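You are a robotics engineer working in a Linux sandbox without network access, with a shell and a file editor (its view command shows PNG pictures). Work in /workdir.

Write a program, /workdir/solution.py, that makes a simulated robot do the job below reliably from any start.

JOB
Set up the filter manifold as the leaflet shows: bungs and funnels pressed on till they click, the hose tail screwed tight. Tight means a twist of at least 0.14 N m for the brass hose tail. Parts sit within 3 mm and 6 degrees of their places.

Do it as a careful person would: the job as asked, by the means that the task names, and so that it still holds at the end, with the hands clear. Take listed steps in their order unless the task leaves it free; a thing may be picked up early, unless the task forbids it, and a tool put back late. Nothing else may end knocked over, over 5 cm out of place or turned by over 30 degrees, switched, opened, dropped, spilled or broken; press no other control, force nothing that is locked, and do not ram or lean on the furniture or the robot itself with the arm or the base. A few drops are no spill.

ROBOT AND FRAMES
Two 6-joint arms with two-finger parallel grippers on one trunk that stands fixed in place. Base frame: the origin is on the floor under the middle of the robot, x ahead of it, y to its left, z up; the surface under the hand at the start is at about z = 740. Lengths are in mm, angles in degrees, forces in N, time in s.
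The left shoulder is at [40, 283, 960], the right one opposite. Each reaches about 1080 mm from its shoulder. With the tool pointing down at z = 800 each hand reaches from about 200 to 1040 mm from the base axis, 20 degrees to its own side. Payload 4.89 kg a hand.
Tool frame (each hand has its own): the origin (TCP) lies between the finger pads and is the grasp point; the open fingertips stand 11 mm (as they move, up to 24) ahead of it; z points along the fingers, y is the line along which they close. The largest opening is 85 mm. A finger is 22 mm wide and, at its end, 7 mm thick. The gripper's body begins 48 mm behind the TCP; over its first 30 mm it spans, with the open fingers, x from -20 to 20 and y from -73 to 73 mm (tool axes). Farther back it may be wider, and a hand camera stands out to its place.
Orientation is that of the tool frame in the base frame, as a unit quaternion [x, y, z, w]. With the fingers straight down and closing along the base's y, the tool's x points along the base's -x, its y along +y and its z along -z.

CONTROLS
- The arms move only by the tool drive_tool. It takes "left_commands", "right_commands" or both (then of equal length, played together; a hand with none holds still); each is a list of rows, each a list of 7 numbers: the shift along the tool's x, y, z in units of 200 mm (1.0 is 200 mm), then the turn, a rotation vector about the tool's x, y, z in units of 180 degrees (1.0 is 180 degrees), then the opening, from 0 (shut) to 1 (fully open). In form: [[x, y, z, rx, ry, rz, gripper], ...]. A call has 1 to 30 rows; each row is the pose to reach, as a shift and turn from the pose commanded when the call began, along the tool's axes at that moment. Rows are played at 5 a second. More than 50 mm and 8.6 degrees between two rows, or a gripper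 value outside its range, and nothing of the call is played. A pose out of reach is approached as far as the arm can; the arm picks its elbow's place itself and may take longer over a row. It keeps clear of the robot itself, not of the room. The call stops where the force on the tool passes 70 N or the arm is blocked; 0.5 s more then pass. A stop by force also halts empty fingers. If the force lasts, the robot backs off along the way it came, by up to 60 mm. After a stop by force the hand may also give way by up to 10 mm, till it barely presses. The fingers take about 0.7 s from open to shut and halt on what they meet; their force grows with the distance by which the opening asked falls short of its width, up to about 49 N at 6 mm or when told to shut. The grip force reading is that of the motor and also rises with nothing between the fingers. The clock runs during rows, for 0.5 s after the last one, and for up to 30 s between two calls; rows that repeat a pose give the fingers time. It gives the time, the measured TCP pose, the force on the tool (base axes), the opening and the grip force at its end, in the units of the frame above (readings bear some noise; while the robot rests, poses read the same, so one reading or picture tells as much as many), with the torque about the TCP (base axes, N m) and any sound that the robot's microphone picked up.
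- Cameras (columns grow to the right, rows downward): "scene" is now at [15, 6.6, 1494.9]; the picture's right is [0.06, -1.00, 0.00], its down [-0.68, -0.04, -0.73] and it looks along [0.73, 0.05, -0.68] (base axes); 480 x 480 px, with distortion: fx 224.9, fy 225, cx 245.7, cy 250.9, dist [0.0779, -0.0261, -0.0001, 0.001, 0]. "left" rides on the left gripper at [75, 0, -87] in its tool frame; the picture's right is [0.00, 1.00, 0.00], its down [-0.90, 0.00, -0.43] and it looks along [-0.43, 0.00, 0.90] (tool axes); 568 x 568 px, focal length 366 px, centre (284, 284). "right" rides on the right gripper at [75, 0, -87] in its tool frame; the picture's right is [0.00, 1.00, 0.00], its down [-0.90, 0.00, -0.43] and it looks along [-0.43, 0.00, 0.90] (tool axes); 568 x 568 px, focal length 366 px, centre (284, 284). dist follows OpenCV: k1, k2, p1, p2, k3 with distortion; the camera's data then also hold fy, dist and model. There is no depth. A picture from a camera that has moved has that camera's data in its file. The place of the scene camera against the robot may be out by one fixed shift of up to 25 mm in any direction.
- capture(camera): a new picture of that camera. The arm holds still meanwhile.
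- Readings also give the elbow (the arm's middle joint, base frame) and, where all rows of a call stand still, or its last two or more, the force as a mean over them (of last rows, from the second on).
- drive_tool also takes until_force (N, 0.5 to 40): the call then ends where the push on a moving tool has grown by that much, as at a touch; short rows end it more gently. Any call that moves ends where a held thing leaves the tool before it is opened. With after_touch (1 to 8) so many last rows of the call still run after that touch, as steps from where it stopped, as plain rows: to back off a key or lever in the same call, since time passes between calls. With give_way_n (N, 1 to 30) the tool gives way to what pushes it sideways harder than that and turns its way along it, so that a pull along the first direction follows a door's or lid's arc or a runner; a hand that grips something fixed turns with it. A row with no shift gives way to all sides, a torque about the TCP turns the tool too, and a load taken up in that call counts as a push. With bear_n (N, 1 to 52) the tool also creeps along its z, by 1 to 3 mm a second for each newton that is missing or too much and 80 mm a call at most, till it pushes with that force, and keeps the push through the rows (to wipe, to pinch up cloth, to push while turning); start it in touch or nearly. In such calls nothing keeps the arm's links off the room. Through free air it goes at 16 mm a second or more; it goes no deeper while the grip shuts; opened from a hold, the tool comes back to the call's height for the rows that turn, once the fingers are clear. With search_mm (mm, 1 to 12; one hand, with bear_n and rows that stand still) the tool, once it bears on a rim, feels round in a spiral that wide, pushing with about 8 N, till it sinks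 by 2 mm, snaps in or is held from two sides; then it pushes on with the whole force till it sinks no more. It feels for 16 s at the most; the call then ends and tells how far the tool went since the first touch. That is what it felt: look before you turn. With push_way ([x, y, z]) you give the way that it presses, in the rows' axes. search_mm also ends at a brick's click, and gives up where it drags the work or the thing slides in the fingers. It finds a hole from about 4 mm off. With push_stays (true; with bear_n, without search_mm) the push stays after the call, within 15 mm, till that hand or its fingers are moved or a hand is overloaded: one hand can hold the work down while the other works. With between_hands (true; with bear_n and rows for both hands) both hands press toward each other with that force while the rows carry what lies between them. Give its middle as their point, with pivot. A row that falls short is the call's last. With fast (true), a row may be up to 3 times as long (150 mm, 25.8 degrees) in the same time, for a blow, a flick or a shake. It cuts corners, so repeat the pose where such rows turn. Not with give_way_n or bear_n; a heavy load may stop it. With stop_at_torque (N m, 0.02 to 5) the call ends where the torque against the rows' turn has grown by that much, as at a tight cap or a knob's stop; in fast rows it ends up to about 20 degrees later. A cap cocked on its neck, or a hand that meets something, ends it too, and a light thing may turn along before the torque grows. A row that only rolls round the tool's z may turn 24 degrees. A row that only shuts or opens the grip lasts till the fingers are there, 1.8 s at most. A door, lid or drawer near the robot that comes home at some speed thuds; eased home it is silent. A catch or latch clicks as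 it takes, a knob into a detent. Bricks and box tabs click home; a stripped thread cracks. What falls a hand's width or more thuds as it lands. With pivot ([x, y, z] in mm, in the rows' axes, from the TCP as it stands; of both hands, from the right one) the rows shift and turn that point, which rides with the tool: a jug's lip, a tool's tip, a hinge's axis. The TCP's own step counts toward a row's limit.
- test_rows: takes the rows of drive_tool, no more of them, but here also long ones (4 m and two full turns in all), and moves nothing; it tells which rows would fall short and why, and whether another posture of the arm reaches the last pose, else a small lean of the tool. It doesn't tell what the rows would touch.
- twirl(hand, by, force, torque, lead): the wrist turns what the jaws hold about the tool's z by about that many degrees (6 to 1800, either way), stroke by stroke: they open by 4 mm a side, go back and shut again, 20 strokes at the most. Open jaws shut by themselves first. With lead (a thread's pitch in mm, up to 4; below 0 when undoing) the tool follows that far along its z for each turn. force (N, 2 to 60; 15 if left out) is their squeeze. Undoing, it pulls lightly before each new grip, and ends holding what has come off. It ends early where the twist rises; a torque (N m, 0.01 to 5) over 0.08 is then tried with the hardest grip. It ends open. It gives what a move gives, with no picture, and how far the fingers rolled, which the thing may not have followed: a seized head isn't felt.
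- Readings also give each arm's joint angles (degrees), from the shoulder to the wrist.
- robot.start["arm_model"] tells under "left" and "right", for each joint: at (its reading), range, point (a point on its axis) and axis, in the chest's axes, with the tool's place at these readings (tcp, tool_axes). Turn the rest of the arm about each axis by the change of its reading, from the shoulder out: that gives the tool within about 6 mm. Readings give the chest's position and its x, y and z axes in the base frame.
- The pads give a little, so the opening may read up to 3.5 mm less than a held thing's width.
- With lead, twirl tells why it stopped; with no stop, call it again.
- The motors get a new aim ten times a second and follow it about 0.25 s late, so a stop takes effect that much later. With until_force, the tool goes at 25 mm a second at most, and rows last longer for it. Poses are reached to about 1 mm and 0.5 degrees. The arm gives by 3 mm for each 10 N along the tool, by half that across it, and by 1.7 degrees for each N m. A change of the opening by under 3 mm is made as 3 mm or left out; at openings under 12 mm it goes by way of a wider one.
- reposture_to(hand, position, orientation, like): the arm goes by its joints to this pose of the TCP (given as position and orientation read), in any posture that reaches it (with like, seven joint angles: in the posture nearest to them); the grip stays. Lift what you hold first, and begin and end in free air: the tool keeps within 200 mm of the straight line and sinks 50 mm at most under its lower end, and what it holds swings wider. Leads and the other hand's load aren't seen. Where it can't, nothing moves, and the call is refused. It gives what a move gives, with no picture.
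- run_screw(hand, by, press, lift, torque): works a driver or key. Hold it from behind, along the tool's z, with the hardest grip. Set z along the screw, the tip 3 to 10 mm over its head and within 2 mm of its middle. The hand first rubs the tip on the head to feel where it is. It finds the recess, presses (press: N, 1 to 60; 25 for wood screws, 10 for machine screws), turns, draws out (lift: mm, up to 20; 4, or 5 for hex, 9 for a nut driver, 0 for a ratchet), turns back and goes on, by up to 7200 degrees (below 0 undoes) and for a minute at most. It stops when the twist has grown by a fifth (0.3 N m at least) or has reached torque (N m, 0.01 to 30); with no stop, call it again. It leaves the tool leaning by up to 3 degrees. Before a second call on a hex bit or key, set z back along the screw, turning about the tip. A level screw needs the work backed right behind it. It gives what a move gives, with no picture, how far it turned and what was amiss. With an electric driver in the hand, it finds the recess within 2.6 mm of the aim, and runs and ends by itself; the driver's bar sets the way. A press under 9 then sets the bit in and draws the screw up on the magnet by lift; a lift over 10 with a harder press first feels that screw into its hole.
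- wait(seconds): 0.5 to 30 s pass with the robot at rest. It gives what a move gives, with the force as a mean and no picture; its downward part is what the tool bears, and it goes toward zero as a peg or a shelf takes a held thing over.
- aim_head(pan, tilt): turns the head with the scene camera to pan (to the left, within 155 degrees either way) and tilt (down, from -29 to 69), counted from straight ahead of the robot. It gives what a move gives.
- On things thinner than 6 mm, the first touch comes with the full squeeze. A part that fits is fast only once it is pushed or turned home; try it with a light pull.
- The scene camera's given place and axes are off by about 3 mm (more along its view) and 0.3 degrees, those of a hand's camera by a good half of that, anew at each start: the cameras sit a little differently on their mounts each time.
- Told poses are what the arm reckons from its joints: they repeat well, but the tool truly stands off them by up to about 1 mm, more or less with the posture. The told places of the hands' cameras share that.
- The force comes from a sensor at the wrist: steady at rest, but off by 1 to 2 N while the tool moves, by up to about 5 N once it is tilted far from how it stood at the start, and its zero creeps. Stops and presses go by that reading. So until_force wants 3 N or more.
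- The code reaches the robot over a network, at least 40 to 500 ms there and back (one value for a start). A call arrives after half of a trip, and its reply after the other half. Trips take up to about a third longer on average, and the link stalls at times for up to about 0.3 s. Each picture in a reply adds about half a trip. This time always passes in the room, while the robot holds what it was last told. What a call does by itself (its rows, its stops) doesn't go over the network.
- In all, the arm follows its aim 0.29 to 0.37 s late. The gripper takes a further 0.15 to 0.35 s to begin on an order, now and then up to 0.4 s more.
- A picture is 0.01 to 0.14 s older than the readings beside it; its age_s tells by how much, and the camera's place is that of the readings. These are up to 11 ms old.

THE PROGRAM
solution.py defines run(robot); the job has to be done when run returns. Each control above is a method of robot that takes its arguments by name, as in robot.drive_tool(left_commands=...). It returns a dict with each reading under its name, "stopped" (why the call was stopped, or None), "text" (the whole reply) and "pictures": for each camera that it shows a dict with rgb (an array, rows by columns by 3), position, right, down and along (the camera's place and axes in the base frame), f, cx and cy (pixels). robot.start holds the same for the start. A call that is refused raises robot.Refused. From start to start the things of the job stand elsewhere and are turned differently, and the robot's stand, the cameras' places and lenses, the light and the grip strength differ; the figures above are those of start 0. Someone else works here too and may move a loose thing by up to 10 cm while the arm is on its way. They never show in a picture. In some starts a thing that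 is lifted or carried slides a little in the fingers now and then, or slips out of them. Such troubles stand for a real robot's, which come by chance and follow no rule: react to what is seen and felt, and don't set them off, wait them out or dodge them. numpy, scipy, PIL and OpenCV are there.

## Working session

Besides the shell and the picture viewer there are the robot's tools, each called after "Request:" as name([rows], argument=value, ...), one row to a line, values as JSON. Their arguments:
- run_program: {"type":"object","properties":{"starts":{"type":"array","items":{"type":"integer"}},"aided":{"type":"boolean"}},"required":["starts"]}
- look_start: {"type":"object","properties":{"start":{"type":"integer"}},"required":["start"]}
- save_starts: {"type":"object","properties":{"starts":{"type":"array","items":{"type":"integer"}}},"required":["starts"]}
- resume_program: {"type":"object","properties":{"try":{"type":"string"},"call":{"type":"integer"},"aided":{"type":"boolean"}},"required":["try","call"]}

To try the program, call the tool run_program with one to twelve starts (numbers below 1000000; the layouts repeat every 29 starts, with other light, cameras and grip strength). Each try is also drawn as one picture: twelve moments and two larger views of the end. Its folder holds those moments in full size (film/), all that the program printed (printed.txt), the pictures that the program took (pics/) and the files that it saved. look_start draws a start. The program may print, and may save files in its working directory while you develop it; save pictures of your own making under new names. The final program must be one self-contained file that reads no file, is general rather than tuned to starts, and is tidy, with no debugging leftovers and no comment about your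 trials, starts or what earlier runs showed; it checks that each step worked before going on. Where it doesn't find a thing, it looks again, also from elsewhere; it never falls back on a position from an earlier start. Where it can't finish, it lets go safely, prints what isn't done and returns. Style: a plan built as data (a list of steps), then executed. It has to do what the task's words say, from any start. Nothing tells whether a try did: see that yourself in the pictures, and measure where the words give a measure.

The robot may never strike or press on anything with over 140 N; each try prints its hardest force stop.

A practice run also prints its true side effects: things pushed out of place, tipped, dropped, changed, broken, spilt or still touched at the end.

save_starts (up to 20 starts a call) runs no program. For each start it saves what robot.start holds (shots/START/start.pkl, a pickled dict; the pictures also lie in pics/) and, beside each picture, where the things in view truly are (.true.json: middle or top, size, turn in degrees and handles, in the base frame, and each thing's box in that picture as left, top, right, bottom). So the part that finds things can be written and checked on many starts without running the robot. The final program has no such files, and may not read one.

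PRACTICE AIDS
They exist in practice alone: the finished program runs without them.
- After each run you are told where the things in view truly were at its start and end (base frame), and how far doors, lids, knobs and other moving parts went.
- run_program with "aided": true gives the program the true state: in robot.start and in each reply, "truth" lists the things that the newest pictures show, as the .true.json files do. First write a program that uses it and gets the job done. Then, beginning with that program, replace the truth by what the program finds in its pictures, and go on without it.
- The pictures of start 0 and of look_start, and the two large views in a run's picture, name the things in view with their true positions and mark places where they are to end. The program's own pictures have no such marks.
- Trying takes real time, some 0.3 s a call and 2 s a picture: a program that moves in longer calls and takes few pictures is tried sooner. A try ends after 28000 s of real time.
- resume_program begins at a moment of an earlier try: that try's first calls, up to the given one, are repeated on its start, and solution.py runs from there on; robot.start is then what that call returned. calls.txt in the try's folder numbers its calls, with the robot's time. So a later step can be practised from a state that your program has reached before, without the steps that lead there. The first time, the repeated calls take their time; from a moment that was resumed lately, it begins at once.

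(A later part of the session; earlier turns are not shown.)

```bash
cd /workdir && cat src/h_job.py
```

```text
# ---------------------------------------------------------------- the job

ROUNDS = ((0, 0), (60, -45), (-40, 45))
MOST_STEPS, MOST_TROUBLES = 40, 9


class Job:
    def __init__(self, robot):
        self.arms = {hand: Arm(robot, hand) for hand in SIDE}
        self.arm = self.arms["right"]
        self.bench = Bench()
        self.fast = set()         # seats whose parts have clicked or are screwed tight
        self.checked = set()      # seats whose parts have been seen in place

    # ---- getting about and looking

    def travel(self, arm, goal):
        hazard = self.bench.hazard if arm.load else None
        arm.move(*route(arm.hand, arm.aim, goal, arm.balls(), self.bench.obstacles(), hazard))

    def park(self, arm):
        home = np.array([380.0, 640.0 * SIDE[arm.hand], 1080.0, 0.0, 0.0, 0.0])
        if np.linalg.norm(arm.pose[:3] - home[:3]) > 20:
            self.travel(arm, home)

    def take(self, hand):
        """The arm to work with, once the other one is out of its way."""
        for other in self.arms.values():
            if other.hand != hand:
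                self.park(other)
        self.arm = self.arms[hand]
        return self.arm

    def view(self, target, distance, hands=SIDE, yaw=0.0):
        """A picture of the target from above, by the handiest of the hands."""
        views = {hand: view_pose(hand, np.array(target, float), distance, yaw, self.bench.obstacles()) for hand in hands}
        hand = min(views, key=lambda hand: views[hand][0] + 15 * (hand != self.arm.hand))
        if views[hand][0] == np.inf:
            raise Trouble("the cameras cannot get a view of a place")
        arm = self.take(hand)
        arm.asked = OPEN
        self.travel(arm, views[hand][1])
        return arm.picture()

    def overview(self, offset, yaw):
        """Pictures of the whole table by both hands."""
        return [self.view((x - offset, y + offset * SIDE[hand], TABLE), 430, [hand], yaw * SIDE[hand])
                for hand, outer, inner in (("left", 500, 240), ("right", -280, -20))
                for x, y in ((650, outer), (920, outer), (920, inner), (650, inner))]

    def locate_manifold(self):
        pictures = []
        for offset, yaw in ROUNDS:
            pictures += self.overview(offset, yaw)
            frame = find_manifold(pictures, self.bench.fitted)
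            if frame:
                self.bench.frame = frame
                return pictures
        raise Trouble("the manifold is not to be seen")

    def survey(self):
        bench, pictures = self.bench, self.locate_manifold()
        bench.find_fixtures(pictures)
        for hand in ("right", "left"):
            close = [self.view(bench.frame.origin + 60 * UP, 290, [hand], yaw) for yaw in (-90, 0, 90)]
            self.arms[hand].mount, bench.frame = calibrate(close, bench.frame)
            pictures += close
        for picture in pictures:
            picture.remount(self.arms[picture.hand].mount)
            bench.absorb(picture)
        self.search(KINDS, ROUNDS[1:])
        bench.mark_ground()

    def search(self, kinds, rounds=ROUNDS):
        """Looks over the table from new places for as long as parts of these kinds are missing; gives the pictures."""
        pictures = []
        for offset, yaw in rounds:
            if any(map(self.bench.missing, kinds)):
                for picture in self.overview(offset, yaw):
                    self.bench.absorb(picture)
                    pictures.append(picture)
        return pictures

    def study(self, part):
        """Looks at a part closely from three sides."""
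        self.bench.settle([self.view(part.body.middle + 55 * heading(way), 230) for way in (60, 180, 300)], part)

    def hunt(self, kind):
        """Searches the table for a lost part, and then studies whatever looks a little like it."""
        bench, pictures, studied = self.bench, self.search([kind]), []
        hints = [hint for picture in pictures for hint in spot(picture, bench.obstacles(), bench.rack, 0.25)
                 if hint.kind.colour == kind.colour] if bench.missing(kind) else []
        for hint in sorted(hints, key=lambda hint: -hint.score):
            place = hint.body.middle
            if not bench.parts(kind) and len(studied) < 4 and all(np.linalg.norm(place - p) > 35 for p in studied):
                studied.append(place)
                bench.loose.append(Part(kind, resting(kind.shape, place, 90, 0), hint.score))
                self.study(bench.loose[-1])

    # ---- handling

    def approach(self, part, leg):
        """Brings the open fingers round the part; tells whether it lay as the leg expects."""
        bench, hover = self.bench, backed(leg.pick, HOVER)
        if elevation_of(hover[:3] + tool_axes(hover) @ CAMERA_PLACE - part.body.middle) < 45:
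            bench.absorb(self.view(part.body.middle, 230, [leg.hand], leg.pick[3]))
            if part not in bench.loose:
                raise Trouble(f"the {part.kind.name} is not where it was")
        arm = self.take(leg.hand)
        arm.asked, arm.hold = min(leg.hold.width + PLAY, OPEN), leg.hold
        self.travel(arm, hover)
        picture = arm.picture()
        bench.absorb(picture)
        if part in bench.loose and not bench.confirm(picture, part):
            bench.loose.remove(part)
        if part not in bench.loose:
            raise Trouble(f"the {part.kind.name} is not where it was")
        pose, others = leg.pick_at(part.body), apart_from(part.body, bench.obstacles(part))
        if angle_between(part.body.axis, leg.start.axis) > 9 or not workable(arm.hand, leg.hold, pose, others):
            return False
        if arm.feel([backed(pose, HOVER - 5), pose], 8) and np.linalg.norm((arm.pose - pose)[:3]) > 3:
            raise Trouble(f"the fingers met something on the way to the {part.kind.name}")
        return True

    def pick(self, part, leg):
        bench, arm, name, before = self.bench, self.arm, part.kind.name, part.body
        if not bench.confirm(arm.picture(), part) or angle_between(part.body.axis, before.axis) > 9:
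            raise Trouble(f"the {name} is not between the fingers")
        pose = leg.pick_at(part.body)
        if np.linalg.norm((arm.pose - pose)[:3]) > 1.3:
            arm.aim = arm.pose
            arm.move(pose)
        arm.set_opening(leg.hold.shut)
        if abs(arm.opening - leg.hold.width + 1) > 4.5:
            raise Trouble(f"the fingers closed on {arm.opening:.0f} mm, not on the {name}")
        bench.loose.remove(part)
        arm.note_load(arm.picture(), part.body)
        arm.move(shifted(arm.aim, LIFT * UP))

    def set_down(self, kind, pose, height):
        """Lowers the held part on the table, feeling for it from that height on, and sees how it comes to lie."""
        arm = self.arm
        arm.lower(pose, height, 10, 4)
        arm.relax()
        body = arm.held()[0]
        elevation = min(kind.rests, key=lambda rest: abs(rest - elevation_of(body.axis)))
        if elevation < 90:
            body = resting(kind.shape, body.middle, elevation, bearing(body.axis))
        else:
            body = resting(kind.shape, body.origin, elevation, bearing(body.axes[:, 0]))
        self.bench.loose.append(Part(kind, body))
        arm.withdraw()
        self.bench.absorb(arm.picture())
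        if self.bench.missing(kind):
            self.bench.absorb(self.view(body.middle, 260))

    def stage(self, kind, leg):
        """Sets the held part down on the table, to be taken anew."""
        bench, arm = self.bench, self.arm
        self.travel(arm, shifted(leg.put, LIFT * UP))
        picture = arm.picture()
        if not arm.watch_load(picture):
            raise Trouble(f"the {kind.name} does not sit in the fingers as it should")
        bench.absorb(picture, arm.held())
        pose, obstacles = aligned(leg.put, arm.load, leg.goal), bench.obstacles()
        if room_at(leg.goal.middle, obstacles) < kind.shape.bound[0] or not workable(arm.hand, arm.hold, pose, obstacles):
            raise Trouble(f"the {kind.name} cannot be set down as planned")
        self.set_down(kind, pose, 10)

    def insert(self, kind, place, pose):
        """Lowers the held part into its seat, and keeps hold of it."""
        bench, arm = self.bench, self.arm
        slack = 6.7 if kind is TAIL else 3.5
        self.travel(arm, shifted(pose, (kind.entry + 22) * UP))
        for _ in range(3):
            picture = arm.picture()
            if not arm.watch_load(picture):
                raise Trouble(f"the {kind.name} does not sit in the fingers as it should")
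            if not bench.track_manifold(picture, arm.held()):
                raise Trouble("the manifold is not where it was")
            seat = bench.find_seat(picture, kind, place, arm.held())
            pose = aligned(pose, arm.load, seat)
            if (not workable(arm.hand, arm.hold, pose, apart_from(seat, bench.obstacles()))
                    or kind is TAIL and lean_of(pose) > 3):
                raise Trouble(f"the {kind.name} has swung too far in the fingers")
            arm.asked = 0.0
            touched = arm.lower(pose, kind.entry + 3, 6, 7)
            if arm.pose[2] - pose[2] > slack:
                arm.bear(9, search_mm=5)
                arm.relax()
            if touched and arm.pose[2] - pose[2] < slack:
                return
            arm.move(shifted(arm.pose, (pose[2] - arm.pose[2] + kind.entry + 22) * UP))
            arm.set_opening(arm.hold.shut)
        raise Trouble(f"the {kind.name} does not go in")

    def choose(self, kind, place):
        """The part to take next, and its leg: one of this kind, or else one that is in the way of it."""
        bench = self.bench
        for part in bench.parts(kind):
            if part.doubtful:
                self.study(part)
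        if not bench.parts(kind):
            self.hunt(kind)
        if not bench.parts(kind):
            raise GivingUp(f"no {kind.name} is to be seen")
        for part in bench.parts(kind):
            leg = not bench.covered(part) and next_leg(bench, part, bench.seat(kind, place), self.arm.hand)
            if leg:
                return part, leg
        for blocked in bench.parts(kind):
            for part in bench.neighbours(blocked, 90):
                leg = next_leg(bench, part, bench.seat(part.kind, part.kind.places[-1]), self.arm.hand, blocked)
                if leg:
                    blocked.doubtful = True
                    return part, leg
        raise Trouble(f"no grip brings a {kind.name} to its place")

    def carry(self, kind, place):
        """Brings a part one leg nearer to its seat."""
        bench = self.bench
        part, leg = self.choose(kind, place)
        if not self.approach(part, leg):
            return
        self.pick(part, leg)
        if not leg.final:
            return self.stage(part.kind, leg)
        self.arm.clicked = False
        self.insert(kind, place, leg.put)
        if kind is TAIL:
            return self.screw(place)
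        if kind.pressing:
            self.arm.push((15, 28))
        if kind.pressing and self.arm.clicked:
            self.fast.add((kind, place))
        bench.fitted.append((kind, place))
        self.arm.withdraw()

    # ---- making parts fast

    def reach_for(self, hold, body):
        """The arm and the pose with which a fitted part is best reached."""
        others = apart_from(body, self.bench.obstacles())
        options = [(cost + abs(angle) / 10 + (hand != self.arm.hand), hand, pose) for hand in SIDE
                   for angle, cost, pose in zip(hold.angles, *best_grasps(hand, hold, body, others))]
        cost, hand, pose = min(options, key=lambda option: option[0])
        if cost == np.inf:
            raise Trouble("neither hand can reach a fitted part")
        return self.take(hand), pose

    def screw(self, place):
        """Screws the hose tail, which is between the fingers, tight on its stud."""
        arm = self.arm
        if arm.load:
            arm.bear(6)
            self.bench.fitted.append((TAIL, place))
        for _ in range(3):
            arm.twirl(1440, lead=1.5, force=20, torque=0.3)
            if "torque" in str(arm.stopped):
                self.fast.add((TAIL, place))
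                return arm.withdraw()
        raise Trouble("the hose tail does not get tight")

    def screw_again(self, place):
        """Takes the hose tail where it stands on its stud and screws it tight."""
        seat, hold = self.bench.seat(TAIL, place), TAIL.holds[0]
        arm, _ = self.reach_for(hold, seat)
        picture = self.view(seat.middle, 220, [arm.hand])
        body = self.bench.track_manifold(picture) and self.bench.examine(picture, TAIL, place)
        if not body:
            raise Trouble("the hose tail is not on its stud")
        height = body.origin[2] - seat.origin[2]
        seat = self.bench.seat(TAIL, place).moved(max(height, 0.0) * UP)
        arm, pose = self.reach_for(hold, seat.spun(bearing(body.axes[:, 0]) - bearing(seat.axes[:, 0])))
        arm.asked = hold.width + PLAY
        self.travel(arm, backed(pose, HOVER))
        arm.feel([pose], 8)
        self.screw(place)

    def press(self, kind, place):
        """Presses a part home with the fingertips."""
        seat, hold = self.bench.seat(kind, place), kind.pressing
        arm, pose = self.reach_for(hold, seat)
        x, _, z = tool_axes(pose).T
        edge = pose[:3] + fingertip(hold.width) * z - 11 * np.sign(x[2].round(2)) * x
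        pose = shifted(pose, seat.to_world(hold.height * UP) - edge)
        arm.asked, arm.clicked = hold.width, False
        self.travel(arm, shifted(pose, 25 * UP))
        if arm.feel([shifted(pose, 18 * UP), shifted(pose, -5 * UP)], 5):
            arm.push((25, 40, 50, 58) if arm.pose[2] - pose[2] < 4.5 else (12,))
        arm.asked = OPEN
        arm.move(shifted(arm.pose, 10 * UP), backed(shifted(arm.pose, 10 * UP), HOVER))
        if not arm.clicked:
            raise Trouble(f"the {kind.name} has not clicked")
        self.fast.add((kind, place))

    # ---- checking and recovering

    def check(self, kind, place):
        """Makes sure that a part sits, from where the hand stands or else from straight above."""
        picture = self.arm.picture()
        body = self.bench.track_manifold(picture) and self.bench.examine(picture, kind, place)
        if body and sits(body, self.bench.seat(kind, place)):
            return self.checked.add((kind, place))
        self.review([(kind, place)])
        if (kind, place) not in self.checked:
            raise Trouble(f"the {kind.name} is not seen on its seat")

    def review(self, seats):
        """Looks at each place of these seats and takes note of what is on it, from the top down."""
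        bench = self.bench
        for place in sorted({place for _, place in seats}):
            stack = [kind for kind in reversed(KINDS) if (kind, place) in seats]
            picture = self.view(bench.seat(stack[0], place).middle, 220)
            if not bench.track_manifold(picture):
                self.locate_manifold()
                raise Trouble("the manifold has been moved")
            for kind in stack:
                if self.take_note(picture, kind, place):
                    break

    def take_note(self, picture, kind, place):
        """Brings the record of one seat in line with a picture; tells whether the part is in or on it."""
        bench, key = self.bench, (kind, place)
        if kind.pressing and key in self.fast:
            self.checked.add(key)
            return True
        seat = bench.seat(kind, place)
        bench.loose = [part for part in bench.loose if np.linalg.norm(part.body.middle - seat.middle) > 25]
        bench.fitted = [other for other in bench.fitted if other != key]
        body = bench.examine(picture, kind, place)
        if body and (sits(body, seat) or kind is TAIL):
            bench.fitted.append(key)
        elif body:
            bench.loose.append(Part(kind, body, detail=picture.scale(body.middle), propped=True))
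        if not (body and sits(body, seat)):
            self.fast.discard(key)
            self.checked.discard(key)
        elif key in self.fast or not (kind.pressing or kind is TAIL):
            self.checked.add(key)
        return body is not None

    def free_hand(self):
        """Puts down what the working hand holds, or lets go of what it touches."""
        arm = self.arm
        if arm.stopped:
            arm.relax()
        if arm.load is None:
            return arm.withdraw()
        kind = next(kind for kind in KINDS if kind.shape is arm.load.shape)
        pose = aside(self.bench, arm, kind)
        self.travel(arm, shifted(pose, HOVER * UP))
        self.set_down(kind, pose, LIFT + 5)

    def recover(self, kind, place):
        """Frees the hand after a trouble and takes stock anew of the manifold and of the table."""
        bench, scene = self.bench, np.append(self.arm.pose[:2], TABLE)
        self.free_hand()
        pictures, stale = [self.view(scene, 380)], list(bench.loose)
        self.review({*bench.fitted, (kind, place)})
        pictures += self.overview(*ROUNDS[0])
        bench.find_fixtures(pictures)
        bench.loose = [part for part in bench.loose if part not in stale]
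        for picture in pictures:
            bench.absorb(picture)
        self.search(KINDS, ROUNDS[1:])
        for part in bench.loose:
            if part.kind is kind and not part.propped:
                part.doubtful = part.score < 0.68 or room_at(part.body.corners, bench.obstacles(part)).min() < 25

    # ---- the steps of the plan

    def advance(self, kind, place):
        if (kind, place) not in self.bench.fitted:
            self.carry(kind, place)
        elif kind is TAIL and (kind, place) not in self.fast:
            self.screw_again(place)
        elif kind.pressing and (kind, place) not in self.fast:
            self.press(kind, place)
        else:
            self.check(kind, place)

    def install(self, *last):
        """Works on the first seat that is not done, up to the given one, until all of these are."""
        seats, seat, troubled, troubles = SEATS[:SEATS.index(last) + 1], last, False, 0
        for _ in range(MOST_STEPS):
            try:
                if troubled:
                    self.recover(*seat)
                troubled, seat = False, next((seat for seat in seats if seat not in self.checked), None)
                if seat is None:
                    return
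                self.advance(*seat)
            except Trouble as trouble:
                troubled, troubles = True, troubles + 1
                if troubles > MOST_TROUBLES:
                    raise GivingUp(trouble) from trouble
        raise GivingUp("a part does not get to its seat")

    def inspect(self):
        """Looks the whole manifold over once more and mends what is amiss."""
        try:
            self.review(self.bench.fitted)
        except Trouble:
            self.checked.discard(SEATS[-1])
        self.install(*SEATS[-1])

    def clear_hands(self):
        for arm in (self.arm, *self.arms.values()):
            self.park(arm)

    def leave_off(self):
        """Lets go safely and clears the hands, as far as that can be done."""
        with suppress(Trouble):
            self.free_hand()
        with suppress(Trouble):
            self.clear_hands()


PLAN = [("finding the manifold and the parts", Job.survey, ()),
        *((f"{kind.name} {kind.places.index(place) + 1}", Job.install, (kind, place)) for kind, place in SEATS),
        ("the last look", Job.inspect, ()),
        ("clearing the hands", Job.clear_hands, ())]


def run(robot):
    job = Job(robot)
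    for done, (_, step, arguments) in enumerate(PLAN):
        try:
            step(job, *arguments)
        except (Trouble, GivingUp) as reason:
            job.leave_off()
            print(f"Stopped: {reason}. Not done: {', '.join(name for name, _, _ in PLAN[done:])}.")
            return
    print("The filter manifold is set up.")
```

```bash
cd /workdir && cat src/f_planning.py src/g_arm.py
```

```text
# ---------------------------------------------------------------- planning motions

FAR = 40.0
HOVER, LIFT, PLAY = 70.0, 45.0, 22.0


def gaps(hand, poses, balls, obstacles):
    """For each pose, how far the hand and the arm stay from the table and from the obstacles."""
    arm = posture(hand, poses)
    knuckle, link, out = arm["knuckle"], arm["wrist"] - arm["knuckle"], arm["outward"]
    forearm = knuckle + WRIST_OFFSET * out
    joints = [knuckle + share * link for share in (-0.2, 0.4)] + [knuckle + way * out for way in (70, 150)]
    joints += [forearm + share * (arm["elbow"] - forearm) for share in (0.15, 0.3, 0.45, 0.6)]
    centres = np.concatenate([poses[:, None, :3] + balls[:, :3] @ arm["axes"].swapaxes(1, 2), np.stack(joints, 1)], 1)
    radii = np.broadcast_to(np.append(balls[:, 3], [50.0] * len(joints)), centres.shape[:2])
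    low, high = (centres - radii[..., None]).min(1), (centres + radii[..., None]).max(1)
    gap = np.full(len(poses), FAR)
    for body in obstacles:
        corners = body.corners
        near = np.all((low < corners.max(0) + FAR) & (high > corners.min(0) - FAR), 1)
        if near.any():
            gap[near] = np.minimum(gap[near], (body.shape.distance(body.to_own(centres[near])) - radii[near]).min(1))
    return low[:, 2] - TABLE, gap


def between(hand, start, goal, step, swing):
    """Poses on the straight way to the goal, turning the way that the wrist allows."""
    ends = np.array([start, goal])
    arm = posture(hand, ends)
    natural = arm["swing"] + arm["roll"]
    ends[:, 3] = natural + wrap(ends[:, 3] - natural)
    way = ends[1] - ends[0]
    count = int(np.ceil(max(np.linalg.norm(way[:3]) / step, np.linalg.norm(way[3:]) / swing, 1)))
    return ends[0] + way * np.linspace(0, 1, count + 1)[1:, None]


def route(hand, start, goal, balls, obstacles, hazard=None):
    """The corners of a short way to the goal that keeps clear of the obstacles and within reach.

    With hazard, which rates the places where a load might fall, the way keeps low and over open table.
    """
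    def raised(pose, level):
        inward = unit((shoulder(hand) - pose[:3]) * [1, 1, 0])
        poses = shifted(pose, max(level - pose[2], 0.0) * UP + np.arange(0.0, 300.0, 10.0)[:, None] * inward)
        return poses[np.argmax(posture(hand, poses)["spare"] > 8)]

    def cost(corners):
        poses = np.vstack([start, *(between(hand, a, b, 15.0, 6.0) for a, b in zip([start, *corners], corners))])
        spare = posture(hand, poses)["spare"]
        if spare.min() < min(spare[0], spare[-1], 1.0) - 1:
            return np.inf
        floor, gap = gaps(hand, poses, balls, obstacles)
        if gap.min() < min(gap[0], gap[-1], 10.0) - 2 or floor.min() < min(floor[0], floor[-1], 15.0) - 2:
            return np.inf
        if hazard is None:
            risk = 25 * np.clip(1 - np.minimum(gap, floor - 50) / 32, 0, 1.5) ** 2
        else:
            fall = np.clip((floor - LIFT) / 35, 0, 4) + hazard(poses[:, :3])
            risk = 100 * np.clip(1 - np.minimum(gap, floor) / 30, 0, 1.5) ** 2 + fall
        return len(poses) + risk.sum() + 3 * len(corners)

    levels = TABLE + np.array([110, 150, 200, 250, 300, 360])
    ways = [[goal]] + [[raised(start, level), raised(goal, level), goal] for level in levels]
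    if hazard:
        low_ways = []
        for distance, azimuth, rise in product((100, 170), range(0, 360, 30), (0, 35)):
            low = raised(start, start[2] + rise)
            foot = shifted(goal, distance * heading(azimuth) + (low[2] - goal[2]) * UP)
            low_ways.append([low, foot] + [raised(foot, goal[2])] * int(goal[2] > foot[2] + 40) + [goal])
        for low, *rest in sorted(low_ways, key=cost)[:3]:
            stretch = between(hand, low, rest[0], 15.0, 6.0)
            sideways = unit(np.cross(UP, (rest[0] - low)[:3]))
            ways += [[low, *rest]] + [[low, shifted(stretch[len(stretch) // part], way * sideways), *rest]
                                      for part in (2, 5) for way in (-130, -65, 65, 130)]
    round_about = [[raised(start, level), np.array([x, y * SIDE[hand], level, 0, 0, 0]), raised(goal, level), goal]
                   for level in levels[1:] for x, y in ((520, 300), (600, 50), (700, 450))]
    for choice in (ways, round_about):
        costs = [cost(corners) for corners in choice]
        if min(costs) < np.inf:
            return choice[np.argmin(costs)]
    raise Trouble("there is no clear way for the arm")


def view_pose(hand, target, distance, yaw, obstacles):
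    """The cost and the pose of the best view down on the target, past the fingers; the cost may be infinite."""
    angles = np.array(np.meshgrid(np.arange(-180, 180, 15.0), np.arange(-30, 41, 5.0), np.arange(-30, 31, 7.5)))
    poses = np.c_[np.zeros((angles[0].size, 3)), angles.reshape(3, -1).T]
    axes = tool_axes(poses)
    ray = axes @ turn([0, -14, 0]) @ UP
    poses[:, :3] = target - distance * ray - axes @ CAMERA_PLACE
    costs = angle_between(ray, -UP) + 0.6 * np.abs(wrap(poses[:, 3] - yaw))
    costs[posture(hand, poses)["spare"] < 8] = np.inf
    handy = np.argsort(costs)[:300]
    floor, gap = gaps(hand, poses[handy], hand_balls(OPEN), obstacles)
    costs[handy[np.minimum(floor, gap) < 25]] = np.inf
    best = handy[np.argmin(costs[handy])]
    return costs[best], poses[best]


def holding(load, body):
    """The tool pose at which a load (a body in the tool frame) stands as the given body does."""
    axes = body.axes @ load.axes.T
    return pose_of(body.origin - axes @ load.origin, axes)


def aligned(pose, load, target):
    """The pose nearest to the given one that brings the load onto the target, however it is spun about its axis."""
    now = load.from_tool(pose)
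    tilt = turn(unit(np.cross(now.axis, target.axis)) * angle_between(now.axis, target.axis))
    return holding(load, Body(load.shape, target.origin, tilt @ now.axes))


# ---------------------------------------------------------------- planning grasps

def grasp_poses(hold, body):
    """Tool poses for each angle of the hold (rows) and each spin about the part's axis (columns)."""
    angles = np.array(hold.angles, float)[:, None]
    spins = np.arange(30.0, 360.0, 60.0) if hold.keyed else np.arange(0.0, 360.0, 10.0)
    axes = body.axes @ turn(spins[:, None] * UP) @ turn((angles + 180) * [0, 1, 0])[:, None]
    slant = np.radians(angles)
    bite = np.minimum(hold.bite, (hold.height - hold.floor - 11 * np.abs(np.sin(slant))) / np.abs(np.cos(slant)))
    back = (fingertip(hold.width) - bite)[..., None] * axes[..., 2]
    beside = hold.corner * np.sign(slant)[..., None] * axes[..., 0]
    return pose_of(body.to_world(hold.height * UP) - back - beside, axes)


def grasp_costs(hand, hold, poses, obstacles=None):
    """How awkward it is to take or release a part at each pose; without obstacles, only reach counts."""
    costs = np.where(lean_of(poses) < 53, (lean_of(poses) / 40) ** 2 + 1 / (1 + hold.bite), np.inf)
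    able = costs < np.inf
    if able.any():
        tried = poses[able]
        arm = posture(hand, np.stack([tried, backed(tried, HOVER), shifted(tried, LIFT * UP)]))
        spare, strain = arm["spare"].min(0), 0.5 * (arm["roll"][0] / 180) ** 2
        costs[able] += np.where(spare > 4, np.clip(1 - spare / 40, 0, 1) ** 2 + strain, np.inf)
    able = costs < np.inf
    if able.any() and obstacles is not None:
        tried = poses[able]
        checks = [(tried, hold.width), (shifted(tried, LIFT * UP), hold.width)]
        checks += [(backed(tried, way), hold.width + PLAY) for way in (0, HOVER / 2, HOVER)]
        floor, gap = np.min([gaps(hand, at, hand_balls(opening), obstacles) for at, opening in checks], 0)
        costs[able] += np.where((floor > 1.8) & (gap > 3.5), 2 * np.clip(1 - gap / 20, 0, 1) ** 2, np.inf)
    return costs


def best_grasps(hand, hold, body, obstacles=None):
    """For each angle of the hold, the cost and the pose of its best grasp."""
    poses = grasp_poses(hold, body)
    costs = grasp_costs(hand, hold, poses, obstacles)
    return costs.min(1), poses[np.arange(len(poses)), costs.argmin(1)]


def workable(hand, hold, pose, obstacles):
    """Whether a grasp that has been corrected a little is still within reach and free."""
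    floor, gap = gaps(hand, pose[None], hand_balls(hold.width + PLAY), obstacles)
    return lean_of(pose) < 58 and posture(hand, pose)["spare"] > -2 and floor[0] > -4 and gap[0] > 0


def apart_from(body, obstacles):
    """The obstacles that do not stand right under a body."""
    return [other for other in obstacles if np.hypot(*(other.middle - body.origin)[:2]) > 20]


@dataclass
class Leg:
    """One carry: the tool's poses at its two ends, and how the part stands there."""
    hand: str
    hold: Hold
    pick: np.ndarray
    put: np.ndarray
    start: Body
    goal: Body
    final: bool

    def pick_at(self, body):
        """The pose that takes the part in the same way if it stands as this body."""
        grasp = self.start.in_tool(self.pick)
        return holding(grasp, body) if self.hold.keyed else aligned(self.pick, grasp, body)


def next_leg(bench, part, seat, ready, blocked=None):
    """The first carry of the cheapest chain that brings the part to its seat, by way of the table if need be.

    ready is the hand that is over the table already. With blocked, a part that this one is in the way of, the
    carry ends on the table away from that. Gives None if there is no such chain.
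    """
    kind, obstacles, leg_cost = part.kind, bench.obstacles(part), 2.0
    choices = [(hand, hold) for hand in SIDE for hold in kind.holds]
    grips = [(hand, hold, angle) for hand, hold in choices for angle in hold.angles]
    places = [place for place in bench.free_places(part.body, seat, obstacles)
              if not blocked or np.linalg.norm(place - blocked.body.middle) > 160]

    def options(body, exact):
        near = apart_from(body, obstacles) if body is seat or body is part.body and part.propped else obstacles
        found = [best_grasps(hand, hold, body, near if exact else None) for hand, hold in choices]
        costs, poses = map(np.concatenate, zip(*found))
        if body is seat:
            costs += [(angle / 30) ** 2 if hold is kind.holds[0] else np.inf for _, hold, angle in grips]
        elif body is part.body:
            costs += [0.4 * (hand != ready) for hand, _, _ in grips]
        elif kind is BASE and body.axis[2] > 0.99:
            costs += 2.0
        return costs, poses

    def cheapest():
        while True:
            costs = np.array([table[0] for table in tables])
            legs = (costs[:, None] + costs).min(2) + leg_cost
            legs[tipping] = np.inf
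            legs[tipping, 1] = leg_cost + 2.0
            if blocked:
                legs[0, 1] = np.inf
            totals, previous = dijkstra(legs, indices=0, return_predecessors=True)
            chain = [1]
            while previous[chain[0]] >= 0:
                chain.insert(0, previous[chain[0]])
            if totals[1] == np.inf or checked.issuperset(chain):
                return totals[1], chain
            index = min(set(chain) - checked)
            tables[index] = options(stations[index], True)
            checked.add(index)

    stations, tables, tipping, checked = [part.body, seat], [], [], set()
    lying = {kind.rights, *kind.rests} - {90}
    for most, (elevations, count) in enumerate((((), 0), ([90], 24), (sorted(lying), 5)), 2):
        for place, elevation in product(places[:count], elevations):
            for azimuth in range(0, 360, 45) if abs(elevation) < 90 else [0]:
                tipping += [len(stations)] * (elevation not in kind.rests)
                stations.append(resting(kind.shape, place, elevation, azimuth))
        tables += [options(body, False) for body in stations[len(tables):]]
        total, chain = cheapest()
        if total < most * (leg_cost + 1):
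            break
    if total == np.inf:
        return None
    (pick_costs, picks), (put_costs, puts) = tables[0], tables[chain[1]]
    best = np.argmin(pick_costs + put_costs)
    return Leg(*grips[best][:2], picks[best], puts[best], part.body, stations[chain[1]], chain[1] == 1)


def aside(bench, arm, kind):
    """A tool pose at which the arm can lay its load on the table, however it sits in the fingers."""
    obstacles, body = bench.obstacles(), arm.load.from_tool(arm.pose)
    yaws, leans = (a.ravel() for a in np.meshgrid(np.arange(-180, 180, 30.0), np.arange(-50, 51, 5.0)))
    poses = np.c_[np.zeros((len(yaws), 3)), yaws, leans[:, None] * heading(yaws)[:, :2]]
    axes, hand = tool_axes(poses), hand_balls(arm.hold.width)
    lowest = (axes[:, 2] @ arm.load.corners.T).min(1)
    fall = np.maximum(lowest + 2.5 - (axes[:, 2] @ hand[:, :3].T - hand[:, 3]).min(1), 0.0)
    elevations = elevation_of(axes @ arm.load.axis)
    topple = np.min([np.abs(elevations - rest) + 15 * (rest != 90) for rest in kind.rests], 0)
    best = np.inf, None
    for rank, place in enumerate(bench.free_places(body, body, obstacles)[:8]):
        poses[:, :3] = np.c_[(place - axes @ arm.load.middle)[:, :2], TABLE - lowest + fall]
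        costs = grasp_costs(arm.hand, arm.hold, poses, obstacles) + topple / 6 + fall / 4 + 0.2 * rank
        best = min(best, (costs.min(), poses[np.argmin(costs)].copy()), key=lambda pair: pair[0])
    if best[1] is None:
        raise Trouble(f"there is no room to put the {kind.name} down")
    return best[1]


# ---------------------------------------------------------------- driving an arm

def give(pose, force):
    """How far the commanded pose must lie beyond the tool for it to push with this force."""
    along = tool_axes(pose)[:, 2]
    return 0.3 * force + 0.17 * along * (along @ force)


class Arm:
    """One arm with its gripper and camera; aim is the pose last commanded, from which rows count."""

    def __init__(self, robot, hand):
        self.robot, self.hand = robot, hand
        self.mount = np.zeros(6)
        self.zero = np.zeros(3)
        self.clicked = False
        self.hold = self.load = None
        self.read(robot.start)
        self.aim, self.asked = self.pose, min(self.opening, OPEN)

    def call(self, control, **arguments):
        try:
            reply = getattr(self.robot, control)(**arguments)
        except self.robot.Refused as refusal:
            raise Trouble(f"the robot refused to {control}: {refusal}") from refusal
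        self.clicked |= "snap" in str(reply.get("heard"))
        return reply

    def read(self, reply):
        axes = Rotation.from_quat(reply[self.hand + "_orientation"]).as_matrix()
        self.pose = pose_of(np.array(reply[self.hand + "_position"], float), axes)
        self.opening, self.grip = reply[self.hand + "_opening"], reply[self.hand + "_grasp_force"]
        self.force = np.array(reply[self.hand + "_wrist_force"], float) - self.zero
        self.stopped = reply.get("stopped")

    def tare(self):
        self.zero, self.force = self.zero + self.force, np.zeros(3)

    def held(self):
        return [] if self.load is None else [self.load.from_tool(self.pose)]

    def balls(self):
        balls = hand_balls(max(self.opening, self.asked))
        if self.load is None:
            return balls
        points = self.load.corners[::3]
        return np.vstack([balls, np.c_[points, np.ones(len(points))]])

    def picture(self):
        data = self.call("capture", camera=self.hand)["pictures"][self.hand]
        return Picture(self.hand, data, self.pose, self.opening, self.mount)

    def play(self, poses, **options):
        """Plays the poses as rows; tells whether they ran to their end."""
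        for first in range(0, len(poses), 22):
            some, axes = np.array(poses[first:first + 22]), tool_axes(self.aim)
            turns = Rotation.from_matrix(axes.T @ tool_axes(some)).as_rotvec(degrees=True)
            rows = np.c_[(some[:, :3] - self.aim[:3]) @ axes / 200, turns / 180, [self.asked / OPEN] * len(some)]
            self.read(self.call("drive_tool", **{self.hand + "_commands": rows.tolist()}, **options))
            self.aim = self.pose if self.stopped else some[-1]
            if self.load and (self.opening < 0.6 * self.hold.width or self.grip < 1.5
                              or "left the tool" in str(self.stopped)):
                self.load = None
                raise Trouble("the part has left the fingers")
            if self.stopped:
                return False
        return True

    def follow(self, corners, **options):
        """Goes straight from corner to corner through free air; tells whether nothing stopped it."""
        poses = []
        for start, goal in zip([self.aim, *corners], corners):
            poses += [*poses[-1:], *between(self.hand, start, goal, 32.0 if self.load else 45.0, 7.5)]
        if not self.play(poses, **options):
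            return False
        error = self.pose - self.aim
        error[3] = wrap(error[3])
        self.aim = self.aim + error * (1.0 if np.abs(error).max() > 1.5 else 0.5)
        return np.abs(error).max() < 8

    def move(self, *corners, **options):
        if not self.follow(corners, **options):
            raise Trouble(f"the {self.hand} arm was held up on its way")

    def feel(self, corners, force):
        """Goes slowly from corner to corner until it touches something; tells whether it did."""
        self.tare()
        return not self.play(np.vstack([between(self.hand, start, goal, 5.0, 2.0)
                                        for start, goal in zip([self.aim, *corners], corners)]), until_force=force)

    def lower(self, pose, height, past, force):
        """Comes straight down on a pose, feeling its way from that height over it to a little past it."""
        self.move(shifted(pose, (height + 10) * UP), shifted(pose, (height + 2) * UP))
        self.aim = self.pose
        return self.feel([shifted(pose, height * UP), shifted(pose, -past * UP)], force)

    def set_opening(self, opening):
        self.asked = min(opening, OPEN)
        if not self.play([self.aim] * 3):
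            self.play([self.aim] * 3)

    def withdraw(self):
        """Lets go and backs off along the fingers."""
        width = max(self.opening, self.hold.width) if self.load else self.opening
        self.load = None
        self.set_opening(width + PLAY)
        self.follow([backed(self.aim, HOVER)])

    def relax(self):
        """Takes the push off the tool without lifting it."""
        for _ in range(3):
            if np.linalg.norm(self.force) > 4:
                goal = shifted(self.aim, 0.9 * give(self.pose, self.force))
                self.play(between(self.hand, self.aim, goal, 20.0, 5.0))

    def push(self, forces):
        """Presses straight down, harder and harder, until something clicks or the tool sinks in."""
        floor = self.pose[2] - 4.0
        for force in forces:
            for _ in range(2):
                if not self.clicked and self.force[2] < force - 4 and self.pose[2] > floor:
                    goal = shifted(self.aim, give(self.pose, self.force * [0.7, 0.7, 1.0] - force * UP))
                    self.play([*between(self.hand, self.aim, goal, 3.0, 2.0), goal])
        self.relax()

    def bear(self, force, **options):
        """Creeps straight down until it pushes with that force."""
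        self.play([self.aim] * 5, bear_n=force, push_way=(-UP @ tool_axes(self.aim)).tolist(), **options)
        self.aim = shifted(self.pose, -give(self.pose, self.force))

    def twirl(self, by, **options):
        self.load = None
        self.read(self.call("twirl", hand=self.hand, by=by, **options))
        self.aim, self.asked = self.pose, min(self.opening, OPEN)

    def note_load(self, picture, body):
        """Takes the part that rested as this body to be held now, where the picture shows it."""
        load = body.in_tool(self.pose)
        body = load.moved(load.to_world(self.hold.height * UP) * [0, -1, 0]).from_tool(self.pose)
        free = freedoms(np.diag([1.5, 1.5, 0.4]), 0.5 * np.eye(3))
        self.load = fit([picture], [body], free, search=3.0).applied(body).in_tool(self.pose)

    def watch_load(self, picture):
        """Follows the held part, should it have slid or swung in the fingers; tells whether it was made out."""
        x, y, z = tool_axes(self.pose).T
        body, down = self.held()[0], unit(y * y[2] - UP)
        pivot = body.to_world(self.hold.height * UP)
        free = freedoms([4 * down, 2 * np.cross(y, down), 0.8 * y], [4 * y, x, z])
        for slides, most in (((0, 7), 26), ((0, 6, 12), 91)):
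            guesses = [body.moved(slide * down, turn(swing * y), pivot)
                       for slide in slides for swing in sorted(range(-most, most + 1, 13), key=abs)]
            seen, support = best_fit(picture, guesses, lambda guess: free, (), 6.0)
            if support > 0.4:
                break
        shift, ray = seen.middle - body.middle, unit(body.middle - picture.origin)
        if support > 0.33 and (np.linalg.norm(shift - 0.75 * ray * (shift @ ray)) > 1.0
                               or angle_between(seen.axis, body.axis) > 2.5):
            self.load = seen.in_tool(self.pose)
        return support > 0.33
```

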